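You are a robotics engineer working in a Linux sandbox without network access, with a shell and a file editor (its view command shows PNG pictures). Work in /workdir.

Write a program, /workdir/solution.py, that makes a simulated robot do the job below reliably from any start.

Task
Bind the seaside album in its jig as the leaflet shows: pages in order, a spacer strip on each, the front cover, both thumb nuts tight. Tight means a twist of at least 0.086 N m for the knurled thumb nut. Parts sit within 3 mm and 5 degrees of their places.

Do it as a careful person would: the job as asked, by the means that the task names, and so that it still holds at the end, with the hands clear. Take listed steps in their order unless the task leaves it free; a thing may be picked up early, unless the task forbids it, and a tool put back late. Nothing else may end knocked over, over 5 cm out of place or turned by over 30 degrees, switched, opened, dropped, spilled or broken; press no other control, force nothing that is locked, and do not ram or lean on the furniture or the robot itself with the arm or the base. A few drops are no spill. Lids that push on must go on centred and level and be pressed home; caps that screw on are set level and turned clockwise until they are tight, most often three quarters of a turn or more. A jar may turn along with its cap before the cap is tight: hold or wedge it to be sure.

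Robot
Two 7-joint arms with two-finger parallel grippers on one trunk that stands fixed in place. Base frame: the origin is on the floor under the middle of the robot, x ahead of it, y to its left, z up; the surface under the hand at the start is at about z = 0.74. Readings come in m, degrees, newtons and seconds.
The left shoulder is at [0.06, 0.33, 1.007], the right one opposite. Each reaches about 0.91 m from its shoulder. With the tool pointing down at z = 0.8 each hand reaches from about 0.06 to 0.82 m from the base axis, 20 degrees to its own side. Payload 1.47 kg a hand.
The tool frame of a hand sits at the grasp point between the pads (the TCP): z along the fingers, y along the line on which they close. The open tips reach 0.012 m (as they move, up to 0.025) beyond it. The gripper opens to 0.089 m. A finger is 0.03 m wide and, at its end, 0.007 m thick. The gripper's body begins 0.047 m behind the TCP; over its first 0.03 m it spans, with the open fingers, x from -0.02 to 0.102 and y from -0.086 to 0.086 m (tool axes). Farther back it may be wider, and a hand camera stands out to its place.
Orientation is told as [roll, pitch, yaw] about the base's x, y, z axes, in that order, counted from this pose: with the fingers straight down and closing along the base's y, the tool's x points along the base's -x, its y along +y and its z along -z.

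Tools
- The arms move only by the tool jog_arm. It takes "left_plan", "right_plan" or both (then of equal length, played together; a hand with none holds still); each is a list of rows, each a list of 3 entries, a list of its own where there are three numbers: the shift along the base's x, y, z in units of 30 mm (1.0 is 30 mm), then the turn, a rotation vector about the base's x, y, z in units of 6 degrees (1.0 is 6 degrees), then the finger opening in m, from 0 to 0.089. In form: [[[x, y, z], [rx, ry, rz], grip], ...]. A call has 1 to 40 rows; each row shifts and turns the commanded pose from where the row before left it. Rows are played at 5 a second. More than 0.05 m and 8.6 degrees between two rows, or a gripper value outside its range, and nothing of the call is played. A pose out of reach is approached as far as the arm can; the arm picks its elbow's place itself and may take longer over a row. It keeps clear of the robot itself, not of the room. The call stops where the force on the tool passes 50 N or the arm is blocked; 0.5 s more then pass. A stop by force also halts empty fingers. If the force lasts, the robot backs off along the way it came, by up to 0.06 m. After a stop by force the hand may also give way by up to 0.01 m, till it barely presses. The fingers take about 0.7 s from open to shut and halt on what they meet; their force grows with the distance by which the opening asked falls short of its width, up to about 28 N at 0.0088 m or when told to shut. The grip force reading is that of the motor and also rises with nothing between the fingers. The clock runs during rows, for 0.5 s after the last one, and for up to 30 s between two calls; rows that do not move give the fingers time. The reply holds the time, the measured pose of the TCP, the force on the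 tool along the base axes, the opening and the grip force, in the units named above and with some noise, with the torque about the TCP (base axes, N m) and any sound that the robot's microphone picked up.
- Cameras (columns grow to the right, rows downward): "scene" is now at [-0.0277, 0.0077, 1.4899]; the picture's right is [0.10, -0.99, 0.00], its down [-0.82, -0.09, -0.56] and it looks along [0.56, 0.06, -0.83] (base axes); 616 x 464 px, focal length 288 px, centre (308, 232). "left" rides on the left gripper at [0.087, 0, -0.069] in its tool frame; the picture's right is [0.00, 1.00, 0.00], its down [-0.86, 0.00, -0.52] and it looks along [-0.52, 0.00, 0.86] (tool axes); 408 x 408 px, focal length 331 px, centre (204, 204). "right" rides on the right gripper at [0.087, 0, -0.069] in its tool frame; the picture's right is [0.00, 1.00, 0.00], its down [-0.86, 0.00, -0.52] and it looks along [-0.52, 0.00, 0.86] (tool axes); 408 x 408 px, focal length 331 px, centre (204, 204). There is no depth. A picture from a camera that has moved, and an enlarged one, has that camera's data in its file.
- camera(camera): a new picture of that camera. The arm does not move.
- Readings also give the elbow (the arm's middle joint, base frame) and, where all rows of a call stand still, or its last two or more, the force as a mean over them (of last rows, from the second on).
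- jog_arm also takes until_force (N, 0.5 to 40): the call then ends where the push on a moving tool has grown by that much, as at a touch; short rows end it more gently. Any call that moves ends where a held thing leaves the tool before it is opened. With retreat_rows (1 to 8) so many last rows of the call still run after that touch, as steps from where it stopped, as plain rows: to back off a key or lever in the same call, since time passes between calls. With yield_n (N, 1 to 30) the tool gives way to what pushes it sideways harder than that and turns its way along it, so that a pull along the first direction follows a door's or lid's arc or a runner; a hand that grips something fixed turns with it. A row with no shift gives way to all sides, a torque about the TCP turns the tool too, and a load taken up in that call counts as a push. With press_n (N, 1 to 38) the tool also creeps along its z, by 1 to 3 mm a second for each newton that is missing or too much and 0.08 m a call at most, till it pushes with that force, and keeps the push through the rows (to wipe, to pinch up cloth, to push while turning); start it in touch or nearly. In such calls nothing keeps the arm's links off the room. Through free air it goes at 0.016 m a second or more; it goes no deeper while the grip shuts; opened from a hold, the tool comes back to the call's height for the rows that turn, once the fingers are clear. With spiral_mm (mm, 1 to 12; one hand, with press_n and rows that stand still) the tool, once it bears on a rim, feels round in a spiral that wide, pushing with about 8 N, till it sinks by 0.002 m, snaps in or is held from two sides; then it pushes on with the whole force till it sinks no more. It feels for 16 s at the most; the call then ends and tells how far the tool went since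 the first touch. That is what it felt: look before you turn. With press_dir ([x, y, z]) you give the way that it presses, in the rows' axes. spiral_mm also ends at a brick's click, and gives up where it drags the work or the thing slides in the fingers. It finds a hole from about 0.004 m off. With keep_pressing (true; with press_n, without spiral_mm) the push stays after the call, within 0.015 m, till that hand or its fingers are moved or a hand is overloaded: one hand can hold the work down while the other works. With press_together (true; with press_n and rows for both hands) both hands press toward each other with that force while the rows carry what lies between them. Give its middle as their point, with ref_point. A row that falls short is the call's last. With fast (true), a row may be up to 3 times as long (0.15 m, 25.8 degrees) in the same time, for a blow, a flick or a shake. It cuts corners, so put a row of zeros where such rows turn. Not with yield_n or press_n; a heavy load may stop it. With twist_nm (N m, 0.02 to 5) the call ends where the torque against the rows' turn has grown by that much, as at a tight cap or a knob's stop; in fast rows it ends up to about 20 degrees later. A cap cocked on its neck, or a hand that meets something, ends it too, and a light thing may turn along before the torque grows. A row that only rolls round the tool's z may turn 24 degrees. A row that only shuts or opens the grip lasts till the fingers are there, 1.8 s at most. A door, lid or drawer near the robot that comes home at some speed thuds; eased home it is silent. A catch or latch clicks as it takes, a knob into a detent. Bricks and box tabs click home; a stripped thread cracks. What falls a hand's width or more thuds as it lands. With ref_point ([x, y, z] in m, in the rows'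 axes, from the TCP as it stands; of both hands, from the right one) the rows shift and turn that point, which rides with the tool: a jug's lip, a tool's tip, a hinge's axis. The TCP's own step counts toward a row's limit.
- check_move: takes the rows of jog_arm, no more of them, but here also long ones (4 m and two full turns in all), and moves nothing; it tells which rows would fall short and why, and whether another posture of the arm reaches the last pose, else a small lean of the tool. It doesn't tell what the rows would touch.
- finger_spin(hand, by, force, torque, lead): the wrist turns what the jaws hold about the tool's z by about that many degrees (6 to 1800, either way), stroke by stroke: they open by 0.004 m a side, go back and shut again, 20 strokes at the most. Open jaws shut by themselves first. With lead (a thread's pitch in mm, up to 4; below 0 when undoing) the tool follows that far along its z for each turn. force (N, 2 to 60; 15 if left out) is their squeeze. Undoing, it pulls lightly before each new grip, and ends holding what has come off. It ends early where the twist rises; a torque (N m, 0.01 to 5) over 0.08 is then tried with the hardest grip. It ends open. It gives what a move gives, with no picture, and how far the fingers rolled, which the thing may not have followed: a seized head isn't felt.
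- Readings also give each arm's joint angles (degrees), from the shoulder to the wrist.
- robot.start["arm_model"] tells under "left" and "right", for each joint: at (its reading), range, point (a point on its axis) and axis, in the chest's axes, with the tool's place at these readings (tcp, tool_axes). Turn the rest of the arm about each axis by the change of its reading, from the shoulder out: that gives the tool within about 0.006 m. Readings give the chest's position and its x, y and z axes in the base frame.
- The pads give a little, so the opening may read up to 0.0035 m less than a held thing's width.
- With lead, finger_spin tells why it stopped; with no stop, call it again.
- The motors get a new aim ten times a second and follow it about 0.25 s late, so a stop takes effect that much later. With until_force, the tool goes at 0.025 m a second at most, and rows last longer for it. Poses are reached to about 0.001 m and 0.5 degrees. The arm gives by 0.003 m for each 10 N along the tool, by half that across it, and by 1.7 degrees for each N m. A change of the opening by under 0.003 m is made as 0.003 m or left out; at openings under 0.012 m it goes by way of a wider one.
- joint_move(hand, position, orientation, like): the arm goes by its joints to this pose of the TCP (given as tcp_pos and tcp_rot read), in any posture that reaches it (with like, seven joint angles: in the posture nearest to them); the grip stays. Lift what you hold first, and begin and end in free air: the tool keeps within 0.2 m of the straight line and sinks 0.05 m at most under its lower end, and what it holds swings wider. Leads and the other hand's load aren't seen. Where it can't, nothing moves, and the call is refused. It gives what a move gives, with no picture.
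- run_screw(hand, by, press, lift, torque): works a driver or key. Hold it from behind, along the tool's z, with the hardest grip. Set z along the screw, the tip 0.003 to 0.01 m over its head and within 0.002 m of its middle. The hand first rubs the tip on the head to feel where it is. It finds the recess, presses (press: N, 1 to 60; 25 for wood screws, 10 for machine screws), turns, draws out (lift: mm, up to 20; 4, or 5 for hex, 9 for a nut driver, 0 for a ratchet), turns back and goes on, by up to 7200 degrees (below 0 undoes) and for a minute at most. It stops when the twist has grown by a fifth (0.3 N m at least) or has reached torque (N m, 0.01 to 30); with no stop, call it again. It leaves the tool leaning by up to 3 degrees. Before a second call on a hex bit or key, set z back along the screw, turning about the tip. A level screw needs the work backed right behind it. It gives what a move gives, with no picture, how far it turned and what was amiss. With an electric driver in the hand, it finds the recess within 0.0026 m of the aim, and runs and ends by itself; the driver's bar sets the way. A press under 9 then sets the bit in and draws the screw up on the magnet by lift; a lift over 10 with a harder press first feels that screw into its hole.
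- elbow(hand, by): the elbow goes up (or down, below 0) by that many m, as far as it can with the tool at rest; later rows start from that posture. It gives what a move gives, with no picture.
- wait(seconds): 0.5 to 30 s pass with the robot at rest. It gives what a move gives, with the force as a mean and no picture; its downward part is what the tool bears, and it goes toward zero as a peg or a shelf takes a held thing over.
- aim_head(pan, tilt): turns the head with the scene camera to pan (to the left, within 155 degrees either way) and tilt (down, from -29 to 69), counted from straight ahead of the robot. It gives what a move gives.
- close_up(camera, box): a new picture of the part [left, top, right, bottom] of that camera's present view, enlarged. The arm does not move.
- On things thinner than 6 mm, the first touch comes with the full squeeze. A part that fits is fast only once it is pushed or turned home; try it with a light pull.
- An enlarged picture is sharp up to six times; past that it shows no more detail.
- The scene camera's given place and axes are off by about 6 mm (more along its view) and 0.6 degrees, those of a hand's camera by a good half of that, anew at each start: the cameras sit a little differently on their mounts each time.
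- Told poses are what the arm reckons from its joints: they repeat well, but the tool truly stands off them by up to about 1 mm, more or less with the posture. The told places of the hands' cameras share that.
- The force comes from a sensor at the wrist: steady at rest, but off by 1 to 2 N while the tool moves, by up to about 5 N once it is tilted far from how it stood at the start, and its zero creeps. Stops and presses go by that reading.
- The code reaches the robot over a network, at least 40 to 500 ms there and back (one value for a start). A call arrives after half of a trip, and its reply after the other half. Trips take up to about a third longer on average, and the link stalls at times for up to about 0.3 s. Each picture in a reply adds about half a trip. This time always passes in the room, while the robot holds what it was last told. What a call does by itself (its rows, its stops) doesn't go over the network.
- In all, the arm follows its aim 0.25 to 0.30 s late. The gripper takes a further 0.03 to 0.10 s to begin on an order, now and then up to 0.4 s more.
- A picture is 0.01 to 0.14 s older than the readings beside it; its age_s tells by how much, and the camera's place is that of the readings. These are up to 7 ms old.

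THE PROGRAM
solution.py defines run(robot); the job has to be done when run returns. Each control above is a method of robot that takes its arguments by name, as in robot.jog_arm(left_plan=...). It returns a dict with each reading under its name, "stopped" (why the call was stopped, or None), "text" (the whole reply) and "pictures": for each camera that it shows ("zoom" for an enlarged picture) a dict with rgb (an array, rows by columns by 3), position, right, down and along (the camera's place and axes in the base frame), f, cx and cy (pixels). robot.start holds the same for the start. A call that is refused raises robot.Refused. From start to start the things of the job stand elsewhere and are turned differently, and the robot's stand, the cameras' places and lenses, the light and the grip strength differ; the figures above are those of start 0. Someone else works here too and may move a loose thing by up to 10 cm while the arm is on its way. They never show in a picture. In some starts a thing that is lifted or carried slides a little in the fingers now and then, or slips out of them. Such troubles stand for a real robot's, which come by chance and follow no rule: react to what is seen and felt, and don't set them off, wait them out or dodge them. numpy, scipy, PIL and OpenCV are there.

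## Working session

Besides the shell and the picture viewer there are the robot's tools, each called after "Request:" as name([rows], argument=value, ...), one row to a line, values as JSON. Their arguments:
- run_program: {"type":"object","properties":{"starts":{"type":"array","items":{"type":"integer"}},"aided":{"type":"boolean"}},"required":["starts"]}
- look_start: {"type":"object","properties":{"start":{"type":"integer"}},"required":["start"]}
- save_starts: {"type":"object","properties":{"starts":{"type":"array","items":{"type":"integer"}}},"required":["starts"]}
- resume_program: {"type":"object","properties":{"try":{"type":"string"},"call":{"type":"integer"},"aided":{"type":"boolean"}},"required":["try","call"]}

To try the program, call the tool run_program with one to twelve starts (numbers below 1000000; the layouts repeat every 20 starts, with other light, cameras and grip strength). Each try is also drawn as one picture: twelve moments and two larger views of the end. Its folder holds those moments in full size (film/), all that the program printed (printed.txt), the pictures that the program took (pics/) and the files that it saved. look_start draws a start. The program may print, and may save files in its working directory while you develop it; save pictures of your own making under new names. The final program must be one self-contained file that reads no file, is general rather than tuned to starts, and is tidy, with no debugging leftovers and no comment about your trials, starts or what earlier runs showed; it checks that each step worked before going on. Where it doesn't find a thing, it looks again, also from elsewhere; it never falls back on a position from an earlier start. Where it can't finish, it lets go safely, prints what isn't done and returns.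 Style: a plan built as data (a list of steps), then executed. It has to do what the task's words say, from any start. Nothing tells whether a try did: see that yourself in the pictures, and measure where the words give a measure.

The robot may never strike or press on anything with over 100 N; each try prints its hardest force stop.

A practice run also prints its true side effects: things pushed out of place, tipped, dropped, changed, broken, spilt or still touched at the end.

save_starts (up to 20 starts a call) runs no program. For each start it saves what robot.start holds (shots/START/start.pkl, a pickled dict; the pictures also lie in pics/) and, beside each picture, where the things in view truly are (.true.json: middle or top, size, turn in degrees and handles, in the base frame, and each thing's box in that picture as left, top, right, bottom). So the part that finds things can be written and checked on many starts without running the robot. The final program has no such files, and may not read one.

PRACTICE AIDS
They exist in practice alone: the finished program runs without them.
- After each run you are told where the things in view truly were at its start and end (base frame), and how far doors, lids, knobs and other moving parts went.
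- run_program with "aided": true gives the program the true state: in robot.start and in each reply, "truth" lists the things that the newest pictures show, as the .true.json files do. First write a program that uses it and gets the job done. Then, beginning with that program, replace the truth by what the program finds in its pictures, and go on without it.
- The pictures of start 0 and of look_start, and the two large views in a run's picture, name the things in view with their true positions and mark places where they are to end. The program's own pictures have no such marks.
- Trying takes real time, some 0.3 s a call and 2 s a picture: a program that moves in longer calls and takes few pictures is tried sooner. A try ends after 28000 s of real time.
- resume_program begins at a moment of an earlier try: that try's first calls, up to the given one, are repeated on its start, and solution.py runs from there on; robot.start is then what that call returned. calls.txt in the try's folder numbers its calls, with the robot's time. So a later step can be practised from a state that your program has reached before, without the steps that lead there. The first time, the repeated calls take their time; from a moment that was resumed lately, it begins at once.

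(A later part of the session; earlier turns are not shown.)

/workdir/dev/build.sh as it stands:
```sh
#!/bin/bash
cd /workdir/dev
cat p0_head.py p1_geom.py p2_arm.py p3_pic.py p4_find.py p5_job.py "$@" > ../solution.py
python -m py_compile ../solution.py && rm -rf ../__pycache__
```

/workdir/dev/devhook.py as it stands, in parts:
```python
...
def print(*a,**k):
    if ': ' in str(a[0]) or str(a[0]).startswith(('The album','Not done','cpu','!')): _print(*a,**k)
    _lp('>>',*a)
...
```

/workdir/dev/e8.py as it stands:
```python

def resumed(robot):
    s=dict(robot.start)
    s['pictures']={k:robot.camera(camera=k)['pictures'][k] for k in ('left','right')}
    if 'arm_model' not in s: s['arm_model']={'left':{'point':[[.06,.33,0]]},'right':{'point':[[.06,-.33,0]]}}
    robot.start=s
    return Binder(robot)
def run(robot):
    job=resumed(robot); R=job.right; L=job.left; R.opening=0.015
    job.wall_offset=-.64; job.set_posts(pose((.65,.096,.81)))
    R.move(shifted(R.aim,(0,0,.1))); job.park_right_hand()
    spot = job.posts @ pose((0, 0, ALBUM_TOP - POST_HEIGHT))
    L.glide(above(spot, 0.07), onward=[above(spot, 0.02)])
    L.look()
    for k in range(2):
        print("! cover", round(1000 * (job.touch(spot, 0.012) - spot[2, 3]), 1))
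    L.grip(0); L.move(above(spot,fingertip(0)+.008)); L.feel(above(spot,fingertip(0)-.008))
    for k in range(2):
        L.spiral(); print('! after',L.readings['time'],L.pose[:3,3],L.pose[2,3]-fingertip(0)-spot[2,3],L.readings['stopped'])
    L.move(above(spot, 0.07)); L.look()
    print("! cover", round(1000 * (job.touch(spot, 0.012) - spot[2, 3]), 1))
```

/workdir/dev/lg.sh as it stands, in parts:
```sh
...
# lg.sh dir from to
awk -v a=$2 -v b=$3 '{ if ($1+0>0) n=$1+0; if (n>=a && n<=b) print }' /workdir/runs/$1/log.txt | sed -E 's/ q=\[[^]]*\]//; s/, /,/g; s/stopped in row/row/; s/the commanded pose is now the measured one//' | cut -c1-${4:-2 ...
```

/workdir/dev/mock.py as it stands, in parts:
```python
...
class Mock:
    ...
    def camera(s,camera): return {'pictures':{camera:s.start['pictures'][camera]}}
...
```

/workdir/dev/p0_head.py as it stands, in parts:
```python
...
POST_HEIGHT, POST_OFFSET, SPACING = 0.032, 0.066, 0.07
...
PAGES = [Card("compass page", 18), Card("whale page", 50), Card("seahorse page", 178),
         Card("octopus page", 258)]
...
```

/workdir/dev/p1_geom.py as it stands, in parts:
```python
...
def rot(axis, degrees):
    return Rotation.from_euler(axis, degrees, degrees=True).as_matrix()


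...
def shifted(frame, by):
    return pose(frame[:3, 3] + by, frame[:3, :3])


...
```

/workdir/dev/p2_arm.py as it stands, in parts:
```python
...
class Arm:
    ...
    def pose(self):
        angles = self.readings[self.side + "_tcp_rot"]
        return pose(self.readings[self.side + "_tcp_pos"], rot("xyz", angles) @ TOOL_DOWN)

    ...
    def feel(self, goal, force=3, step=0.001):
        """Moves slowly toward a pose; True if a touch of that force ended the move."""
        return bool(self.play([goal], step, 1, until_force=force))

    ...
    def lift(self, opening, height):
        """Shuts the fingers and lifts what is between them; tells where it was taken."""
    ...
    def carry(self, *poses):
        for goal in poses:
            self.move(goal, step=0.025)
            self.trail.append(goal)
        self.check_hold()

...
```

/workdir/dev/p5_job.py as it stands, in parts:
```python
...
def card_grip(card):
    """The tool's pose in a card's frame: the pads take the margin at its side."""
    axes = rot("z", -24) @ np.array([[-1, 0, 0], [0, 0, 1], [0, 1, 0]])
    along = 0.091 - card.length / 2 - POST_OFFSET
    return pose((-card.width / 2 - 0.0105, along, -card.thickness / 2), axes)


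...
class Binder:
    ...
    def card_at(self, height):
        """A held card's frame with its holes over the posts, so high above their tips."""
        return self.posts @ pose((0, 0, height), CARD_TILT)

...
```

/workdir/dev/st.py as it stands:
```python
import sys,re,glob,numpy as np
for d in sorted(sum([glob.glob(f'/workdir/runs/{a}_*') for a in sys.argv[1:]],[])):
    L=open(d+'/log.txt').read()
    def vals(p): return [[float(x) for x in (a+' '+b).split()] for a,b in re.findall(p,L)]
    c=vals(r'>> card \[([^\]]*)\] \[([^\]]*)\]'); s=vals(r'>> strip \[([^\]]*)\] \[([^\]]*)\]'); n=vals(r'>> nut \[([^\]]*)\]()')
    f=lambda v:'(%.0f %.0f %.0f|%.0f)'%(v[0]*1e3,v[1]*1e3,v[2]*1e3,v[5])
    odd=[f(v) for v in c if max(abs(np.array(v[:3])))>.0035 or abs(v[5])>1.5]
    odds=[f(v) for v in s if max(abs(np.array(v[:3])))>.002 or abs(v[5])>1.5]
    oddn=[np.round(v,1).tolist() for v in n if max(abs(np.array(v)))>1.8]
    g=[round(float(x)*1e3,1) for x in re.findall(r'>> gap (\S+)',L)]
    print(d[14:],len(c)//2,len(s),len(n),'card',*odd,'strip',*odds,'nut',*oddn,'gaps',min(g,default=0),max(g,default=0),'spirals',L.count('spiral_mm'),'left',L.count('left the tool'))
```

Request:
run_program(starts=[3001,3002,3004,3007,3008,3011,3014,3015,3016,3019,3038,3040])

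```text
start 3001: the program ran to its end; ended at 1078 s after 432 calls; force stops 0; side effects: none; picture: runs/027_start3001/film.png
truly, at the start (base frame, m): whale album page middle [0.4, -0.24, 0.825], turned 90.0 degrees; spacer strip middle [0.42, 0.12, 0.762], turned -90.0 degrees; seahorse album page middle [0.4, -0.152, 0.825], turned 90.0 degrees; spacer strip middle [0.42, 0.172, 0.762], turned -90.0 degrees; octopus album page middle [0.4, -0.284, 0.825], turned 90.0 degrees; spacer strip middle [0.42, 0.224, 0.762], turned -90.0 degrees; compass album page middle [0.4, -0.196, 0.825], turned 90.0 degrees; spacer strip middle [0.42, 0.276, 0.762], turned -90.0 degrees; album front cover middle [0.4, -0.331, 0.828], turned -3.0 degrees; knurled thumb nut middle [0.295, 0.14, 0.755], turned 90.0 degrees; knurled thumb nut middle [0.295, 0.22, 0.755], turned 90.0 degrees; album back cover middle [0.4, -0.02, 0.792], turned -90.0 degrees; album project board middle [0.38, -0.02, 0.76], turned -90.0 degrees; album leaflet middle [0.655, -0.036, 0.873], turned -89.0 degrees
truly, at the end (base frame, m): whale album page middle [0.399, -0.021, 0.78], turned -91.0 degrees; spacer strip middle [0.4, 0.046, 0.781], turned -90.0 degrees; seahorse album page middle [0.399, -0.02, 0.785], turned -91.0 degrees; spacer strip middle [0.401, 0.046, 0.786], turned -91.0 degrees; octopus album page middle [0.401, -0.02, 0.79], turned -90.0 degrees; album front cover middle [0.401, -0.021, 0.799], turned -90.0 degrees; knurled thumb nut middle [0.436, 0.045, 0.807], turned 84.0 degrees; knurled thumb nut middle [0.366, 0.046, 0.807], turned 84.0 degrees; cotton cloth middle [0.548, 0.519, 0.759], its own corners [[0.619, 0.631, 0.755], [0.523, 0.595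, 0.741], [0.414, 0.587, 0.741], [0.594, 0.413, 0.741]], 31% lying open; album back cover middle [0.4, -0.02, 0.792], turned -90.0 degrees; album project board middle [0.38, -0.02, 0.76], turned -90.0 degrees
! rubbing 0.0028000000000000247
! twist [0.02 0.02 0.01 0.02 0.02] [0.   0.03 0.01 0.01 0.12 0.12 0.17] 0.147
! twist [0.02 0.02 0.02 0.02 0.02] [0.   0.09 0.04 0.   0.01 0.15 0.16] 0.155
The album is bound; its nuts bore twists of 0.155 and 0.147 N m.
cpu 15.0

start 3002: the program ran to its end; ended at 1028 s after 420 calls; force stops 0; side effects: none; picture: runs/027_start3002/film.png
truly, at the start (base frame, m): whale album page middle [0.5, -0.24, 0.825], turned 90.0 degrees; spacer strip middle [0.52, 0.12, 0.762], turned -90.0 degrees; seahorse album page middle [0.5, -0.152, 0.825], turned 90.0 degrees; spacer strip middle [0.52, 0.172, 0.762], turned -90.0 degrees; octopus album page middle [0.5, -0.284, 0.825], turned 90.0 degrees; spacer strip middle [0.52, 0.224, 0.762], turned -90.0 degrees; compass album page middle [0.5, -0.196, 0.825], turned 90.0 degrees; spacer strip middle [0.52, 0.276, 0.762], turned -90.0 degrees; album front cover middle [0.5, -0.329, 0.828], turned 90.0 degrees; knurled thumb nut middle [0.381, 0.148, 0.755], turned -85.0 degrees; knurled thumb nut middle [0.395, 0.231, 0.755], turned -111.0 degrees; album back cover middle [0.5, -0.02, 0.792], turned -90.0 degrees; album project board middle [0.48, -0.02, 0.76], turned -90.0 degrees; album leaflet middle [0.762, 0.017, 0.873], turned -89.0 degrees
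truly, at the end (base frame, m): whale album page middle [0.5, -0.019, 0.78], turned -90.0 degrees; spacer strip middle [0.499, 0.047, 0.781], turned -89.0 degrees; seahorse album page middle [0.499, -0.019, 0.785], turned -91.0 degrees; octopus album page middle [0.499, -0.019, 0.79], turned -90.0 degrees; album front cover middle [0.499, -0.02, 0.799], turned -90.0 degrees; knurled thumb nut middle [0.535, 0.047, 0.807], turned -91.0 degrees; knurled thumb nut middle [0.465, 0.047, 0.807], turned -119.0 degrees; cotton cloth middle [0.648, 0.519, 0.759], its own corners [[0.719, 0.631, 0.755], [0.623, 0.595, 0.741], [0.514, 0.587, 0.741], [0.694, 0.413, 0.741]], 31% lying open; album back cover middle [0.5, -0.019, 0.792], turned -90.0 degrees; album project board middle [0.48, -0.02, 0.76], turned -90.0 degrees
! rubbing 0.017299999999999982
! twist [ 0.   -0.01 -0.01 -0.01 -0.01] [ 0.   -0.   -0.    0.11  0.13  0.16] 0.143
! twist [-0.01 -0.01 -0.01 -0.01 -0.01] [0.   0.13 0.2 ] 0.165
The album is bound; its nuts bore twists of 0.165 and 0.143 N m.
cpu 14.8

start 3004: the program ran to its end; ended at 331 s after 196 calls; force stops 0; side effects: none; picture: runs/027_start3004/film.png
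truly, at the start (base frame, m): whale album page middle [0.4, -0.24, 0.825], turned 90.0 degrees; spacer strip middle [0.42, 0.12, 0.762], turned -90.0 degrees; seahorse album page middle [0.4, -0.152, 0.825], turned 90.0 degrees; spacer strip middle [0.42, 0.172, 0.762], turned -90.0 degrees; octopus album page middle [0.4, -0.284, 0.825], turned 90.0 degrees; spacer strip middle [0.42, 0.224, 0.762], turned -90.0 degrees; compass album page middle [0.4, -0.196, 0.825], turned 90.0 degrees; spacer strip middle [0.42, 0.276, 0.762], turned -90.0 degrees; album front cover middle [0.4, -0.331, 0.828], turned -3.0 degrees; knurled thumb nut middle [0.295, 0.14, 0.755], turned 90.0 degrees; knurled thumb nut middle [0.295, 0.22, 0.755], turned 90.0 degrees; album back cover middle [0.4, -0.02, 0.792], turned -90.0 degrees; album project board middle [0.38, -0.02, 0.76], turned -90.0 degrees; album leaflet middle [0.659, 0.016, 0.873], turned -92.0 degrees
truly, at the end (base frame, m): whale album page middle [0.4, -0.02, 0.78], turned -90.0 degrees; spacer strip middle [0.4, 0.045, 0.781], turned -90.0 degrees; seahorse album page middle [0.4, -0.021, 0.785], turned -90.0 degrees; spacer strip middle [0.4, 0.045, 0.786], turned -90.0 degrees; octopus album page middle [0.361, -0.228, 0.805], turned 0.0 degrees; spacer strip middle [0.42, 0.224, 0.762], turned -90.0 degrees; compass album page middle [0.4, -0.195, 0.825], turned 90.0 degrees; spacer strip middle [0.42, 0.276, 0.762], turned -90.0 degrees; album front cover middle [0.4, -0.331, 0.828], turned -2.0 degrees; knurled thumb nut middle [0.295, 0.14, 0.755], turned 90.0 degrees; knurled thumb nut middle [0.295, 0.22, 0.755], turned 90.0 degrees; cotton cloth middle [0.548, 0.519, 0.759], its own corners [[0.62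, 0.631, 0.755], [0.523, 0.595, 0.741], [0.414, 0.587, 0.741], [0.594, 0.413, 0.741]], 31% lying open; album back cover middle [0.4, -0.021, 0.792], turned -90.0 degrees; album project board middle [0.38, -0.02, 0.76], turned -90.0 degrees
page 3: the right arm was stopped: stopped in row 7 (right hand): the held thing left the tool; the commanded pose is now the measured one
page 3: the rack's slots do not show
page 3: the rack's slots do not show
page 3: the rack's slots do not show
Not done: page 3, seating page 3, strip 3, seating strip 3, page 4, seating page 4, strip 4, seating strip 4, the front cover, seating the front cover, screwing on the far nut, screwing on the near nut, tightening the far nut, tightening the near nut, taking the hands away
cpu 10.6

start 3007: the program ran to its end; ended at 536 s after 319 calls; force stops 0; side effects: none; picture: runs/027_start3007/film.png
truly, at the start (base frame, m): whale album page middle [0.4, -0.19, 0.825], turned 90.0 degrees; spacer strip middle [0.42, 0.17, 0.762], turned -90.0 degrees; seahorse album page middle [0.4, -0.102, 0.825], turned 90.0 degrees; spacer strip middle [0.42, 0.222, 0.762], turned -90.0 degrees; octopus album page middle [0.4, -0.234, 0.825], turned 90.0 degrees; spacer strip middle [0.42, 0.274, 0.762], turned -90.0 degrees; compass album page middle [0.4, -0.146, 0.825], turned 90.0 degrees; spacer strip middle [0.42, 0.326, 0.762], turned -90.0 degrees; album front cover middle [0.4, -0.281, 0.828], turned -3.0 degrees; knurled thumb nut middle [0.295, 0.19, 0.755], turned 90.0 degrees; knurled thumb nut middle [0.294, 0.28, 0.755], turned 75.0 degrees; album back cover middle [0.4, 0.03, 0.792], turned -90.0 degrees; album project board middle [0.38, 0.03, 0.76],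 turned -90.0 degrees; album leaflet middle [0.658, 0.047, 0.873], turned -91.0 degrees
truly, at the end (base frame, m): whale album page middle [0.399, 0.029, 0.78], turned -91.0 degrees; seahorse album page middle [0.4, 0.03, 0.785], turned -91.0 degrees; octopus album page middle [0.4, 0.029, 0.79], turned -90.0 degrees; compass album page middle [0.399, 0.09, 0.811], turned -70.0 degrees; spacer strip middle [0.42, 0.326, 0.762], turned -90.0 degrees; album front cover middle [0.4, -0.281, 0.828], turned -1.0 degrees; knurled thumb nut middle [0.295, 0.19, 0.755], turned 90.0 degrees; knurled thumb nut middle [0.294, 0.28, 0.755], turned 75.0 degrees; cotton cloth middle [0.548, 0.569, 0.759], its own corners [[0.619, 0.681, 0.755], [0.523, 0.645, 0.741], [0.414, 0.637, 0.741], [0.594, 0.463, 0.741]], 31% lying open; album back cover middle [0.4, 0.03, 0.792], turned -90.0 degrees; album project board middle [0.38, 0.03, 0.76], turned -90.0 degrees
page 4: the right arm was stopped: stopped in row 6 (right hand): the held thing left the tool; the commanded pose is now the measured one
page 4: the posts' tips do not show
page 4: the posts' tips do not show
page 4: the posts' tips do not show
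page 4: the posts' tips do not show
page 4: the posts' tips do not show
page 4: the posts' tips do not show
page 4: the posts' tips do not show
Not done: page 4, seating page 4, strip 4, seating strip 4, the front cover, seating the front cover, screwing on the far nut, screwing on the near nut, tightening the far nut, tightening the near nut, taking the hands away
cpu 17.4

start 3008: the program ran to its end; ended at 1137 s after 441 calls; force stops 0; side effects: none; picture: runs/027_start3008/film.png
truly, at the start (base frame, m): whale album page middle [0.4, -0.14, 0.825], turned 90.0 degrees; spacer strip middle [0.42, 0.22, 0.762], turned -90.0 degrees; seahorse album page middle [0.4, -0.052, 0.825], turned 90.0 degrees; spacer strip middle [0.42, 0.272, 0.762], turned -90.0 degrees; octopus album page middle [0.4, -0.184, 0.825], turned 90.0 degrees; spacer strip middle [0.42, 0.324, 0.762], turned -90.0 degrees; compass album page middle [0.4, -0.096, 0.825], turned 90.0 degrees; spacer strip middle [0.42, 0.376, 0.762], turned -90.0 degrees; album front cover middle [0.4, -0.229, 0.828], turned 90.0 degrees; knurled thumb nut middle [0.282, 0.246, 0.755], turned 63.0 degrees; knurled thumb nut middle [0.295, 0.32, 0.755], turned 90.0 degrees; album back cover middle [0.4, 0.08, 0.792], turned -90.0 degrees; album project board middle [0.38, 0.08, 0.76], turned -90.0 degrees; album leaflet middle [0.664, 0.079, 0.873], turned -91.0 degrees
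truly, at the end (base frame, m): whale album page middle [0.398, 0.08, 0.78], turned -91.0 degrees; spacer strip middle [0.4, 0.145, 0.781], turned -90.0 degrees; spacer strip middle [0.399, 0.147, 0.786], turned -90.0 degrees; octopus album page middle [0.399, 0.079, 0.79], turned -90.0 degrees; album front cover middle [0.399, 0.08, 0.799], turned -90.0 degrees; knurled thumb nut middle [0.435, 0.146, 0.807], turned 60.0 degrees; knurled thumb nut middle [0.365, 0.146, 0.807], turned 83.0 degrees; cotton cloth middle [0.548, 0.619, 0.759], its own corners [[0.62, 0.731, 0.755], [0.523, 0.695, 0.741], [0.414, 0.687, 0.741], [0.594, 0.513, 0.741]], 31% lying open; album back cover middle [0.4, 0.08, 0.792], turned -90.0 degrees; album project board middle [0.38, 0.08, 0.76], turned -90.0 degrees
! rubbing 0.0027999999999999137
! twist [ 0.   -0.01 -0.01  0.   -0.01] [0.   0.13 0.16] 0.141
! twist [ 0.    0.   -0.01 -0.01  0.  ] [0.   0.06 0.03 0.02 0.08 0.15 0.15] 0.154
The album is bound; its nuts bore twists of 0.154 and 0.141 N m.
cpu 15.8

start 3011: the program ran to its end; ended at 1104 s after 444 calls; force stops 0; side effects: none; picture: runs/027_start3011/film.png
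truly, at the start (base frame, m): whale album page middle [0.55, -0.09, 0.825], turned 90.0 degrees; spacer strip middle [0.57, 0.27, 0.762], turned -90.0 degrees; seahorse album page middle [0.55, -0.002, 0.825], turned 90.0 degrees; spacer strip middle [0.57, 0.322, 0.762], turned -90.0 degrees; octopus album page middle [0.55, -0.134, 0.825], turned 90.0 degrees; spacer strip middle [0.57, 0.374, 0.762], turned -90.0 degrees; compass album page middle [0.55, -0.046, 0.825], turned 90.0 degrees; spacer strip middle [0.57, 0.426, 0.762], turned -90.0 degrees; album front cover middle [0.55, -0.179, 0.828], turned 90.0 degrees; knurled thumb nut middle [0.429, 0.297, 0.755], turned 91.0 degrees; knurled thumb nut middle [0.445, 0.37, 0.755], turned 90.0 degrees; album back cover middle [0.55, 0.13, 0.792], turned -90.0 degrees; album project board middle [0.53, 0.13, 0.76], turned -90.0 degrees
truly, at the end (base frame, m): whale album page middle [0.549, 0.131, 0.78], turned -91.0 degrees; spacer strip middle [0.549, 0.197, 0.781], turned -91.0 degrees; seahorse album page middle [0.549, 0.131, 0.785], turned -91.0 degrees; spacer strip middle [0.549, 0.197, 0.786], turned -90.0 degrees; octopus album page middle [0.549, 0.131, 0.79], turned -90.0 degrees; album front cover middle [0.549, 0.132, 0.799], turned -90.0 degrees; knurled thumb nut middle [0.584, 0.197, 0.807], turned 79.0 degrees; knurled thumb nut middle [0.514, 0.197, 0.807], turned 82.0 degrees; cotton cloth middle [0.698, 0.669, 0.759], its own corners [[0.769, 0.781, 0.755], [0.673, 0.745, 0.741], [0.564, 0.737, 0.741], [0.744, 0.563, 0.741]], 31% lying open; album back cover middle [0.549, 0.131, 0.792], turned -90.0 degrees; album project board middle [0.53, 0.13, 0.76], turned -90.0 degrees
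! rubbing 0.017999999999999905
! rubbing 0.0026999999999999247
! twist [ 0.   -0.01  0.    0.    0.  ] [0.   0.09 0.05 0.02 0.02 0.12 0.13 0.2 ] 0.167
! twist [-0.01 -0.01 -0.01 -0.01 -0.01] [0.   0.14 0.09 0.04 0.04 0.09 0.17] 0.13
The album is bound; its nuts bore twists of 0.130 and 0.167 N m.
cpu 15.9

start 3014: the program ran to its end; ended at 1041 s after 436 calls; force stops 0; side effects: none; picture: runs/027_start3014/film.png
truly, at the start (base frame, m): whale album page middle [0.5, -0.19, 0.825], turned 90.0 degrees; spacer strip middle [0.52, 0.17, 0.762], turned -90.0 degrees; seahorse album page middle [0.5, -0.102, 0.825], turned 90.0 degrees; spacer strip middle [0.52, 0.222, 0.762], turned -90.0 degrees; octopus album page middle [0.5, -0.234, 0.825], turned 90.0 degrees; spacer strip middle [0.52, 0.274, 0.762], turned -90.0 degrees; compass album page middle [0.5, -0.146, 0.825], turned 90.0 degrees; spacer strip middle [0.52, 0.326, 0.762], turned -90.0 degrees; album front cover middle [0.5, -0.279, 0.828], turned 90.0 degrees; knurled thumb nut middle [0.424, 0.181, 0.755], turned -49.0 degrees; knurled thumb nut middle [0.409, 0.269, 0.755], turned -134.0 degrees; album back cover middle [0.5, 0.03, 0.792], turned -90.0 degrees; album project board middle [0.48, 0.03, 0.76], turned -90.0 degrees
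truly, at the end (base frame, m): whale album page middle [0.499, 0.031, 0.78], turned -91.0 degrees; spacer strip middle [0.5, 0.096, 0.781], turned -92.0 degrees; seahorse album page middle [0.499, 0.03, 0.785], turned -90.0 degrees; spacer strip middle [0.5, 0.097, 0.786], turned -90.0 degrees; octopus album page middle [0.5, 0.031, 0.79], turned -90.0 degrees; album front cover middle [0.5, 0.03, 0.799], turned -90.0 degrees; knurled thumb nut middle [0.535, 0.096, 0.807], turned -61.0 degrees; knurled thumb nut middle [0.465, 0.096, 0.807], turned -145.0 degrees; cotton cloth middle [0.648, 0.569, 0.759], its own corners [[0.719, 0.681, 0.755], [0.623, 0.645, 0.741], [0.514, 0.637, 0.741], [0.694, 0.463, 0.741]], 31% lying open; album back cover middle [0.5, 0.03, 0.792], turned -90.0 degrees; album project board middle [0.48, 0.03, 0.76], turned -90.0 degrees
! rubbing 0.01759999999999995
! rubbing 0.006699999999999928
! rubbing 0.0023999999999999577
! twist [0.   0.01 0.01 0.01 0.01] [0.   0.22 0.15] 0.187
! twist [0. 0. 0. 0. 0.] [0.   0.15 0.1  0.1  0.05 0.02 0.14 0.16] 0.15
The album is bound; its nuts bore twists of 0.150 and 0.187 N m.
cpu 15.6

start 3015: the program ran to its end; ended at 770 s after 417 calls; force stops 0; side effects: none; picture: runs/027_start3015/film.png
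truly, at the start (base frame, m): whale album page middle [0.65, -0.19, 0.825], turned 90.0 degrees; spacer strip middle [0.67, 0.17, 0.762], turned -90.0 degrees; seahorse album page middle [0.65, -0.102, 0.825], turned 90.0 degrees; spacer strip middle [0.67, 0.222, 0.762], turned -90.0 degrees; octopus album page middle [0.65, -0.234, 0.825], turned 90.0 degrees; spacer strip middle [0.67, 0.274, 0.762], turned -90.0 degrees; compass album page middle [0.65, -0.146, 0.825], turned 90.0 degrees; spacer strip middle [0.67, 0.326, 0.762], turned -90.0 degrees; album front cover middle [0.65, -0.279, 0.828], turned 90.0 degrees; knurled thumb nut middle [0.559, 0.175, 0.755], turned -104.0 degrees; knurled thumb nut middle [0.545, 0.27, 0.755], turned 90.0 degrees; album back cover middle [0.65, 0.03, 0.792], turned -90.0 degrees; album project board middle [0.63, 0.03, 0.76], turned -90.0 degrees
truly, at the end (base frame, m): whale album page middle [0.651, 0.03, 0.78], turned -90.0 degrees; spacer strip middle [0.651, 0.097, 0.781], turned -90.0 degrees; seahorse album page middle [0.651, 0.03, 0.785], turned -90.0 degrees; spacer strip middle [0.651, 0.097, 0.786], turned -90.0 degrees; octopus album page middle [0.651, 0.031, 0.79], turned -89.0 degrees; spacer strip middle [0.651, 0.097, 0.796], turned -90.0 degrees; album front cover middle [0.651, 0.03, 0.798], turned -90.0 degrees; knurled thumb nut middle [0.558, 0.175, 0.755], turned -107.0 degrees; knurled thumb nut middle [0.545, 0.27, 0.755], turned 90.0 degrees; cotton cloth middle [0.798, 0.569, 0.759], its own corners [[0.87, 0.681, 0.755], [0.773, 0.645, 0.741], [0.664, 0.637, 0.741], [0.844, 0.463, 0.741]], 31% lying open; album back cover middle [0.651, 0.031, 0.792], turned -90.0 degrees; album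 project board middle [0.63, 0.03, 0.76], turned -90.0 degrees
! rubbing 0.018500000000000072
! rubbing 0.0029000000000000137
screwing on the far nut: the nut does not show in the fingers
screwing on the far nut: the nut does not show in the fingers
screwing on the far nut: the nut does not show in the fingers
screwing on the far nut: the nut does not show in the fingers
Not done: screwing on the far nut, screwing on the near nut, tightening the far nut, tightening the near nut, taking the hands away
cpu 17.6

start 3016: the program ran to its end; ended at 1185 s after 436 calls; force stops 0; side effects: none; picture: runs/027_start3016/film.png
truly, at the start (base frame, m): whale album page middle [0.45, -0.24, 0.825], turned 90.0 degrees; spacer strip middle [0.47, 0.12, 0.762], turned -90.0 degrees; seahorse album page middle [0.45, -0.152, 0.825], turned 90.0 degrees; spacer strip middle [0.47, 0.172, 0.762], turned -90.0 degrees; octopus album page middle [0.45, -0.284, 0.825], turned 90.0 degrees; spacer strip middle [0.47, 0.224, 0.762], turned -90.0 degrees; compass album page middle [0.45, -0.196, 0.825], turned 90.0 degrees; spacer strip middle [0.47, 0.276, 0.762], turned -90.0 degrees; album front cover middle [0.45, -0.331, 0.828], turned -3.0 degrees; knurled thumb nut middle [0.345, 0.14, 0.755], turned 90.0 degrees; knurled thumb nut middle [0.345, 0.22, 0.755], turned 90.0 degrees; album back cover middle [0.45, -0.02, 0.792], turned -90.0 degrees; album project board middle [0.43, -0.02, 0.76], turned -90.0 degrees; album leaflet middle [0.706, -0.005, 0.873], turned -91.0 degrees
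truly, at the end (base frame, m): whale album page middle [0.448, -0.02, 0.78], turned -91.0 degrees; spacer strip middle [0.45, 0.046, 0.781], turned -90.0 degrees; seahorse album page middle [0.449, -0.021, 0.785], turned -91.0 degrees; spacer strip middle [0.45, 0.046, 0.786], turned -90.0 degrees; octopus album page middle [0.45, -0.02, 0.79], turned -90.0 degrees; album front cover middle [0.45, -0.02, 0.799], turned -90.0 degrees; knurled thumb nut middle [0.485, 0.046, 0.807], turned 71.0 degrees; knurled thumb nut middle [0.415, 0.046, 0.807], turned 79.0 degrees; cotton cloth middle [0.598, 0.519, 0.759], its own corners [[0.669, 0.631, 0.755], [0.573, 0.595, 0.741], [0.464, 0.587, 0.741], [0.644, 0.413, 0.741]], 31% lying open; album back cover middle [0.45, -0.02, 0.792], turned -90.0 degrees; album project board middle [0.43, -0.02, 0.76], turned -90.0 degrees
! rubbing 0.0029999999999998916
! twist [-0.01 -0.01 -0.01 -0.01  0.  ] [0.   0.17 0.21] 0.188
! twist [-0.01 -0.01 -0.01 -0.01 -0.01] [0.   0.16 0.09 0.05 0.03 0.07 0.18 0.22] 0.2
The album is bound; its nuts bore twists of 0.200 and 0.188 N m.
cpu 15.7

start 3019: the program ran to its end; ended at 1022 s after 437 calls; force stops 0; side effects: none; picture: runs/027_start3019/film.png
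truly, at the start (base frame, m): whale album page middle [0.45, -0.14, 0.825], turned 90.0 degrees; spacer strip middle [0.47, 0.22, 0.762], turned -90.0 degrees; seahorse album page middle [0.45, -0.052, 0.825], turned 90.0 degrees; spacer strip middle [0.47, 0.272, 0.762], turned -90.0 degrees; octopus album page middle [0.45, -0.184, 0.825], turned 90.0 degrees; spacer strip middle [0.47, 0.324, 0.762], turned -90.0 degrees; compass album page middle [0.45, -0.096, 0.825], turned 90.0 degrees; spacer strip middle [0.47, 0.376, 0.762], turned -90.0 degrees; album front cover middle [0.45, -0.231, 0.828], turned -3.0 degrees; knurled thumb nut middle [0.345, 0.24, 0.755], turned 90.0 degrees; knurled thumb nut middle [0.345, 0.32, 0.755], turned 90.0 degrees; album back cover middle [0.45, 0.08, 0.792], turned -90.0 degrees; album project board middle [0.43, 0.08, 0.76], turned -90.0 degrees; album leaflet middle [0.705, 0.08, 0.873], turned -90.0 degrees
truly, at the end (base frame, m): whale album page middle [0.448, 0.081, 0.78], turned -91.0 degrees; spacer strip middle [0.45, 0.147, 0.781], turned -91.0 degrees; spacer strip middle [0.45, 0.147, 0.786], turned -90.0 degrees; octopus album page middle [0.449, 0.081, 0.79], turned -90.0 degrees; spacer strip middle [0.45, 0.147, 0.791], turned -90.0 degrees; album front cover middle [0.45, 0.081, 0.799], turned -90.0 degrees; knurled thumb nut middle [0.484, 0.147, 0.807], turned 84.0 degrees; knurled thumb nut middle [0.414, 0.147, 0.807], turned 84.0 degrees; cotton cloth middle [0.598, 0.619, 0.759], its own corners [[0.669, 0.731, 0.755], [0.573, 0.695, 0.741], [0.464, 0.687, 0.741], [0.644, 0.513, 0.741]], 31% lying open; album back cover middle [0.45, 0.081, 0.792], turned -90.0 degrees; album project board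 middle [0.43, 0.08, 0.76], turned -90.0 degrees
! rubbing 0.0021999999999999797
! twist [0.02 0.02 0.02 0.02 0.02] [0.   0.05 0.01 0.   0.11 0.14 0.16] 0.15
! twist [0.01 0.01 0.01 0.01 0.01] [0.   0.08 0.05 0.02 0.04 0.14 0.17] 0.155
The album is bound; its nuts bore twists of 0.155 and 0.150 N m.
cpu 15.8

start 3038: the program ran to its end; ended at 1126 s after 434 calls; force stops 0; side effects: none; picture: runs/027_start3038/film.png
truly, at the start (base frame, m): whale album page middle [0.5, -0.29, 0.825], turned 90.0 degrees; spacer strip middle [0.52, 0.07, 0.762], turned -90.0 degrees; seahorse album page middle [0.5, -0.202, 0.825], turned 90.0 degrees; spacer strip middle [0.52, 0.122, 0.762], turned -90.0 degrees; octopus album page middle [0.5, -0.334, 0.825], turned 90.0 degrees; spacer strip middle [0.52, 0.174, 0.762], turned -90.0 degrees; compass album page middle [0.5, -0.246, 0.825], turned 90.0 degrees; spacer strip middle [0.52, 0.226, 0.762], turned -90.0 degrees; album front cover middle [0.5, -0.381, 0.828], turned -3.0 degrees; knurled thumb nut middle [0.395, 0.09, 0.755], turned 90.0 degrees; knurled thumb nut middle [0.395, 0.17, 0.755], turned 90.0 degrees; album back cover middle [0.5, -0.07, 0.792], turned -90.0 degrees; album project board middle [0.48, -0.07, 0.76], turned -90.0 degrees; album leaflet middle [0.756, -0.081, 0.873], turned -91.0 degrees
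truly, at the end (base frame, m): whale album page middle [0.5, -0.069, 0.78], turned -91.0 degrees; spacer strip middle [0.501, -0.003, 0.781], turned -90.0 degrees; seahorse album page middle [0.5, -0.069, 0.785], turned -90.0 degrees; spacer strip middle [0.5, -0.004, 0.786], turned -90.0 degrees; octopus album page middle [0.5, -0.07, 0.79], turned -90.0 degrees; album front cover middle [0.5, -0.07, 0.799], turned -90.0 degrees; knurled thumb nut middle [0.535, -0.004, 0.807], turned 83.0 degrees; knurled thumb nut middle [0.465, -0.003, 0.807], turned 79.0 degrees; cotton cloth middle [0.648, 0.469, 0.759], its own corners [[0.719, 0.581, 0.755], [0.623, 0.545, 0.741], [0.514, 0.537, 0.741], [0.694, 0.363, 0.741]], 31% lying open; album back cover middle [0.5, -0.069, 0.792], turned -90.0 degrees; album project board middle [0.48, -0.07, 0.76], turned -90.0 degrees
! rubbing 0.015799999999999925
! twist [-0.03 -0.04 -0.03 -0.03 -0.04] [0.   0.09 0.05 0.05 0.08 0.14 0.15] 0.149
! twist [-0.04 -0.03 -0.04 -0.03 -0.04] [ 0.    0.14  0.1  -0.01  0.02  0.05  0.15  0.22] 0.181
The album is bound; its nuts bore twists of 0.181 and 0.149 N m.
cpu 15.0

start 3040: the program ran to its end; ended at 1029 s after 437 calls; force stops 0; side effects: none; picture: runs/027_start3040/film.png
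truly, at the start (base frame, m): whale album page middle [0.45, -0.14, 0.825], turned 90.0 degrees; spacer strip middle [0.47, 0.22, 0.762], turned -90.0 degrees; seahorse album page middle [0.45, -0.052, 0.825], turned 90.0 degrees; spacer strip middle [0.47, 0.272, 0.762], turned -90.0 degrees; octopus album page middle [0.45, -0.184, 0.825], turned 90.0 degrees; spacer strip middle [0.47, 0.324, 0.762], turned -90.0 degrees; compass album page middle [0.45, -0.096, 0.825], turned 90.0 degrees; spacer strip middle [0.47, 0.376, 0.762], turned -90.0 degrees; album front cover middle [0.45, -0.231, 0.828], turned -3.0 degrees; knurled thumb nut middle [0.345, 0.24, 0.755], turned 90.0 degrees; knurled thumb nut middle [0.345, 0.32, 0.755], turned 90.0 degrees; album back cover middle [0.45, 0.08, 0.792], turned -90.0 degrees; album project board middle [0.43, 0.08, 0.76], turned -90.0 degrees; album leaflet middle [0.711, 0.062, 0.873], turned -92.0 degrees
truly, at the end (base frame, m): whale album page middle [0.449, 0.079, 0.78], turned -91.0 degrees; spacer strip middle [0.451, 0.146, 0.781], turned -90.0 degrees; seahorse album page middle [0.451, 0.08, 0.785], turned -90.0 degrees; spacer strip middle [0.45, 0.145, 0.786], turned -90.0 degrees; octopus album page middle [0.451, 0.079, 0.79], turned -90.0 degrees; album front cover middle [0.451, 0.079, 0.799], turned -90.0 degrees; knurled thumb nut middle [0.486, 0.145, 0.807], turned 88.0 degrees; knurled thumb nut middle [0.416, 0.145, 0.807], turned 80.0 degrees; cotton cloth middle [0.598, 0.619, 0.759], its own corners [[0.67, 0.731, 0.755], [0.573, 0.695, 0.741], [0.464, 0.687, 0.741], [0.644, 0.513, 0.741]], 31% lying open; album back cover middle [0.451, 0.079, 0.792], turned -90.0 degrees; album project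 board middle [0.43, 0.08, 0.76], turned -90.0 degrees
! rubbing 0.007000000000000006
! rubbing 0.0023999999999999577
! twist [0.02 0.02 0.02 0.02 0.02] [0.   0.03 0.04 0.1  0.12 0.15] 0.135
! twist [0.01 0.02 0.02 0.02 0.02] [0.   0.09 0.09 0.03 0.02 0.06 0.15 0.21] 0.182
The album is bound; its nuts bore twists of 0.182 and 0.135 N m.
cpu 16.2
```

```bash
cd /workdir; python dev/st.py 027; for s in 3004 3007; do grep -B7 -A3 -m1 "left the tool" runs/027_start$s/log.txt | sed -E 's/ q=\[[^]]*\]//; s/, /,/g' | cut -c1-200; echo; done; grep -B3 "does not show in the fingers" runs/027_start3015/log.txt | cut -c1-120 | head -8
```

```text
027_start3001 5 4 2 card strip nut gaps -0.9 -0.1 spirals 2 left 0
027_start3002 5 4 2 card strip nut gaps -1.0 -0.1 spirals 3 left 0
027_start3004 2 2 0 card (2 2 -1|2) strip nut gaps -0.5 0.1 spirals 0 left 2
027_start3007 3 3 0 card (-2 5 -2|4) (0 18 -5|2) strip nut gaps -1.0 -0.4 spirals 0 left 2
027_start3008 6 4 2 card strip nut gaps -0.9 0.2 spirals 4 left 0
027_start3011 5 4 2 card (-4 8 -3|7) (-2 4 -2|4) strip (0 2 0|-2) nut gaps -1.1 0.3 spirals 4 left 0
027_start3014 5 4 2 card strip nut gaps -1.2 -0.3 spirals 4 left 0
027_start3015 5 4 0 card (-0 10 -3|-0) (-3 3 -1|4) strip nut gaps -0.9 0.2 spirals 6 left 0
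027_start3016 6 4 2 card (4 -2 -1|0) (4 -2 -2|0) strip nut gaps -0.9 0.2 spirals 2 left 0
027_start3019 5 4 2 card strip nut gaps -1.5 -0.6 spirals 2 left 0
027_start3038 5 4 2 card (1 2 -2|2) (1 15 -4|-1) (-2 9 -3|7) strip (-1 -0 0|-2) nut gaps -0.7 0.2 spirals 6 left 0
027_start3040 5 4 2 card (-1 5 -2|3) (-1 4 -1|4) strip nut gaps -0.8 0.2 spirals 4 left 0
157 jog_a r t=271.6 p=[0.3127,-0.2898,0.946] r=[0.2,-24.0,-0.3] F=[0.2,-0.6,0.2] T=[0.09,0.03,0.05] w=0.0148 g=0.0   
158 jog_a r t=272.6 p=[0.3128,-0.2897,0.946] r=[0.2,-24.0,-0.3] F=[0.2,-0.6,0.1] T=[0.08,0.03,0.04] w=0.018 g=0.0   
159 jog_a r t=274.3 p=[0.3133,-0.2886,0.8466] r=[0.2,-24.0,-0.3] F=[-0.2,-0.2,0.2] T=[0.02,-0.02,0.02] w=0.018 g=0.1   
160 jog_a r t=277.9 p=[0.3281,-0.2882,0.8098] r=[0.2,-24.0,-0.3] F=[0.0,-0.7,0.3] T=[0.09,0.02,0.05] w=0.018 g=0.1 {'until_force': 3.5}  
161 jog_a r t=279.3 p=[0.3281,-0.2878,0.8098] r=[0.4,-24.0,-0.3] F=[0.0,1.0,0.4] T=[0.19,0.05,0.1] w=0.002 g=23.7   
162 jog_a r t=280.9 p=[0.3281,-0.2878,0.8253] r=[0.2,-23.9,-0.3] F=[0.0,-0.3,-0.7] T=[0.14,0.04,0.08] w=0.002 g=24.0 {'until_force': 15}  
163 jog_a r t=283.1 p=[0.3281,-0.2887,0.9898] r=[0.8,-24.0,-0.5] F=[-0.2,-0.9,-0.3] T=[0.12,0.0,0.06] w=0.002 g=23.9   
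164 jog_a r t=285.0 p=[0.3308,-0.1336,0.9612] r=[46.6,-17.2,-17.4] F=[0.2,-0.6,0.4] T=[0.02,0.04,0.06] w=0.0 g=22.6  STOP stopped in row 7 (right hand): the held thing left the tool; the commanded pos
>> page 3: the right arm was stopped: stopped in row 7 (right hand): the held thing left the tool; the commanded pose is now the measured one
165 jog_a r t=287.4 p=[0.3287,-0.2879,0.9906] r=[0.5,-24.0,-0.4] F=[-0.2,-0.5,0.2] T=[0.07,-0.02,0.05] w=0.0 g=23.0   
166 jog_a r t=288.7 p=[0.3287,-0.2878,0.9905] r=[0.4,-24.0,-0.4] F=[-0.1,-0.4,0.2] T=[0.06,0.0,0.04] w=0.018 g=0.1   

226 jog_a r t=424.4 p=[0.3144,-0.1477,0.9465] r=[0.5,-24.3,0.4] F=[0.6,0.5,0.2] T=[-0.05,0.07,-0.03] w=0.018 g=0.0   
227 jog_a r t=426.1 p=[0.3144,-0.1474,0.8466] r=[0.5,-24.3,0.4] F=[0.5,0.5,0.4] T=[-0.05,0.08,-0.02] w=0.018 g=0.1   
228 jog_a r t=429.8 p=[0.3304,-0.1497,0.8106] r=[0.5,-24.3,0.5] F=[0.5,0.5,0.3] T=[-0.06,0.07,-0.03] w=0.018 g=0.1 {'until_force': 3.5}  
229 jog_a r t=431.2 p=[0.3305,-0.1495,0.8107] r=[0.6,-24.3,0.4] F=[0.6,1.2,0.3] T=[-0.04,0.07,-0.05] w=0.0019 g=24.1   
230 jog_a r t=432.9 p=[0.3311,-0.1493,0.8261] r=[0.6,-24.3,0.4] F=[0.6,0.5,-0.1] T=[-0.04,0.1,-0.03] w=0.0019 g=23.6 {'until_force': 15}  
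231 jog_a r t=435.3 p=[0.3296,-0.1491,0.9908] r=[0.9,-24.6,1.0] F=[0.5,0.5,-0.2] T=[-0.05,0.1,-0.02] w=0.0019 g=24.3   
232 jog_a r t=438.2 p=[0.3332,0.0368,0.9366] r=[78.7,-5.8,-23.5] F=[0.5,0.3,0.0] T=[-0.07,0.06,0.06] w=0.0019 g=24.7   
233 jog_a r t=439.9 p=[0.3322,0.0459,0.8374] r=[79.0,-5.7,-23.5] F=[0.3,0.2,0.4] T=[-0.06,0.04,0.04] w=0.0 g=22.2  STOP stopped in row 6 (right hand): the held thing left the tool; the commanded pose 
>> page 4: the right arm was stopped: stopped in row 6 (right hand): the held thing left the tool; the commanded pose is now the measured one
234 jog_a r t=444.1 p=[0.33,-0.1503,0.9907] r=[0.7,-24.3,0.3] F=[0.4,0.4,0.2] T=[-0.04,0.06,-0.02] w=0.0 g=22.8   
235 jog_a r t=445.4 p=[0.33,-0.1501,0.9907] r=[0.7,-24.3,0.3] F=[0.4,0.5,0.2] T=[-0.06,0.06,-0.03] w=0.018 g=0.1   

322 jog_a l t=625.5 p=[0.5576, 0.1755, 0.8653] r=[-0.1, -0.3, -178.3] F=[0.0, 0.2, -0.3] T=[-0.03, -0.01, -0.03] w=0.017
323 jog_a l t=627.9 p=[0.6859, 0.0953, 0.8555] r=[-0.2, 0.0, -177.9] F=[0.1, -0.1, 0.0] T=[0.0, -0.01, -0.03] w=0.0177 g
324 close_up left [140, 202, 273, 335]
>> screwing on the far nut: the nut does not show in the fingers
--
346 jog_a l t=662.9 p=[0.5566, 0.1739, 0.8646] r=[0.0, -0.2, 179.3] F=[0.2, 0.0, -0.4] T=[0.0, 0.03, -0.03] w=0.018 g=16
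347 jog_a l t=665.2 p=[0.6847, 0.0952, 0.8541] r=[0.0, -0.3, 179.3] F=[0.0, 0.0, -0.3] T=[-0.01, 0.0, -0.03] w=0.018 g=1
348 close_up left [137, 201, 273, 337]
```

View /workdir/runs/027_start3004/film.png

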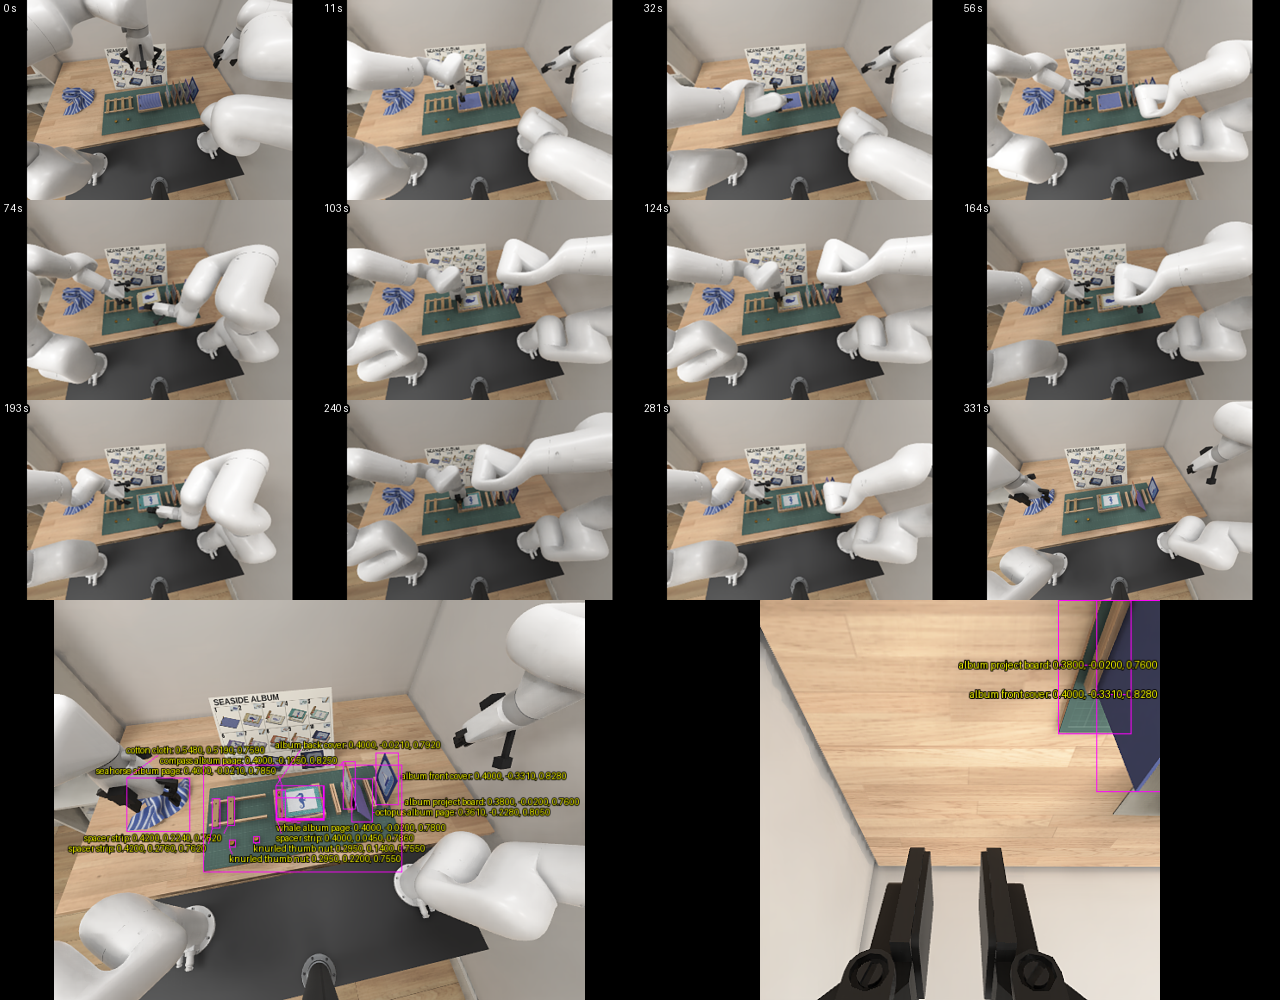

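```bash
cd /workdir/dev; python - <<'EOF'
s=open('e8.py').read().split('def run')[0]
open('e_head.py','w').write(s)
s='''
def run(robot):
    job=Binder.__new__(Binder)
    rd=dict(robot.start)
    class A(Arm):
        def __init__(s,side): s.robot,s.side,s.readings=robot,side,rd; s.aim=s.pose; s.opening=.018; s.trail=[]; s.way_out=[]
    R=A('right'); x,y=R.pose[:2,3]
    J=(.4,-.02) if y<-.2 else (.4,.03)
    job.posts=pose((J[0],J[1]+.066,.81)); card=PAGES[0]
    hold=shifted(card_grip(card),(0.015,0,0))
    grasp=pose((J[0],y-(0.002 if y>-.2 else -.0004),.749))@pose((0,0,card.length/2-POST_OFFSET),rot('x',-90))@hold
    R.feel(grasp,3.5,.003)
    try:
        R.lift(0,.18); R.carry(job.card_at(0.115) @ pose((0, -0.01, 0)) @ hold, job.card_at(0.03) @ hold)
    except Trouble as t: print('! ',t)
    robot.camera(camera='left'); robot.camera(camera='right')
'''
open('e8.py','w').write(s)
EOF
./build.sh e8.py devhook.py
```

```text
(no output)
```

Request:
resume_program(try="027_start3004", call=159)

```text
start 3004: the program ran to its end; ended at 288 s after 8 calls; force stops 1, the hardest at 50 N; side effects: kit cloth was pushed out of place; album page octopus is still touched; album front is still touched; picture: runs/028_start3004/film.png
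truly, at the start (base frame, m): whale album page middle [0.4, -0.24, 0.825], turned 90.0 degrees; spacer strip middle [0.42, 0.12, 0.762], turned -90.0 degrees; seahorse album page middle [0.4, -0.152, 0.825], turned 90.0 degrees; spacer strip middle [0.42, 0.172, 0.762], turned -90.0 degrees; octopus album page middle [0.4, -0.284, 0.825], turned 90.0 degrees; spacer strip middle [0.42, 0.224, 0.762], turned -90.0 degrees; compass album page middle [0.4, -0.196, 0.825], turned 90.0 degrees; spacer strip middle [0.42, 0.276, 0.762], turned -90.0 degrees; album front cover middle [0.4, -0.331, 0.828], turned -3.0 degrees; knurled thumb nut middle [0.295, 0.14, 0.755], turned 90.0 degrees; knurled thumb nut middle [0.295, 0.22, 0.755], turned 90.0 degrees; album back cover middle [0.4, -0.02, 0.792], turned -90.0 degrees; album project board middle [0.38, -0.02, 0.76], turned -90.0 degrees; album leaflet middle [0.659, 0.016, 0.873], turned -92.0 degrees
truly, at the end (base frame, m): whale album page middle [0.414, 0.254, 0.78], turned -92.0 degrees; seahorse album page middle [0.414, 0.253, 0.785], turned -92.0 degrees; spacer strip middle [0.417, 0.319, 0.786], turned -92.0 degrees; octopus album page middle [0.403, 0.018, 0.923], turned -93.0 degrees; spacer strip middle [0.443, 0.496, 0.762], turned -92.0 degrees; compass album page middle [0.407, 0.078, 0.825], turned 88.0 degrees; spacer strip middle [0.445, 0.548, 0.762], turned -92.0 degrees; album front cover middle [0.403, -0.058, 0.828], turned -83.0 degrees; knurled thumb nut middle [0.315, 0.417, 0.755], turned 88.0 degrees; knurled thumb nut middle [0.318, 0.497, 0.755], turned 88.0 degrees; album back cover middle [0.415, 0.253, 0.792], turned -92.0 degrees; album project board middle [0.394, 0.254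, 0.76], turned -92.0 degrees; album leaflet middle [0.659, 0.016, 0.873], turned -92.0 degrees
!  the right arm was stopped: stopped in row 2 (right hand): the force on the tool passed its limit at 50 N (the readings are from after the stop); the commanded pose is now the measured one
cpu 0.3
```

Request:
resume_program(try="027_start3007", call=227)

```text
start 3007: the program ran to its end; ended at 441 s after 8 calls; force stops 0; side effects: album page compass is still touched; picture: runs/029_start3007/film.png
truly, at the start (base frame, m): whale album page middle [0.4, -0.19, 0.825], turned 90.0 degrees; spacer strip middle [0.42, 0.17, 0.762], turned -90.0 degrees; seahorse album page middle [0.4, -0.102, 0.825], turned 90.0 degrees; spacer strip middle [0.42, 0.222, 0.762], turned -90.0 degrees; octopus album page middle [0.4, -0.234, 0.825], turned 90.0 degrees; spacer strip middle [0.42, 0.274, 0.762], turned -90.0 degrees; compass album page middle [0.4, -0.146, 0.825], turned 90.0 degrees; spacer strip middle [0.42, 0.326, 0.762], turned -90.0 degrees; album front cover middle [0.4, -0.281, 0.828], turned -3.0 degrees; knurled thumb nut middle [0.295, 0.19, 0.755], turned 90.0 degrees; knurled thumb nut middle [0.294, 0.28, 0.755], turned 75.0 degrees; album back cover middle [0.4, 0.03, 0.792], turned -90.0 degrees; album project board middle [0.38, 0.03, 0.76], turned -90.0 degrees; album leaflet middle [0.658, 0.047, 0.873], turned -91.0 degrees
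truly, at the end (base frame, m): whale album page middle [0.399, 0.029, 0.78], turned -91.0 degrees; spacer strip middle [0.4, 0.096, 0.781], turned -90.0 degrees; seahorse album page middle [0.4, 0.03, 0.785], turned -91.0 degrees; spacer strip middle [0.4, 0.095, 0.786], turned -90.0 degrees; octopus album page middle [0.4, 0.029, 0.79], turned -90.0 degrees; spacer strip middle [0.4, 0.095, 0.791], turned -90.0 degrees; compass album page middle [0.392, 0.091, 0.872], turned -80.0 degrees; spacer strip middle [0.42, 0.326, 0.762], turned -90.0 degrees; knurled thumb nut middle [0.295, 0.19, 0.755], turned 90.0 degrees; knurled thumb nut middle [0.294, 0.28, 0.755], turned 75.0 degrees; album back cover middle [0.4, 0.03, 0.792], turned -90.0 degrees; album project board middle [0.38, 0.03, 0.76], turned -90.0 degrees; album leaflet middle [0.658, 0.047, 0.873], turned -91.0 degrees; cotton cloth middle [0.548, 0.569, 0.759], its own corners [[0.619, 0.681, 0.755], [0.523, 0.645, 0.741], [0.414, 0.637, 0.741], [0.594, 0.463, 0.741]], 31% lying open
cpu 0.3
```

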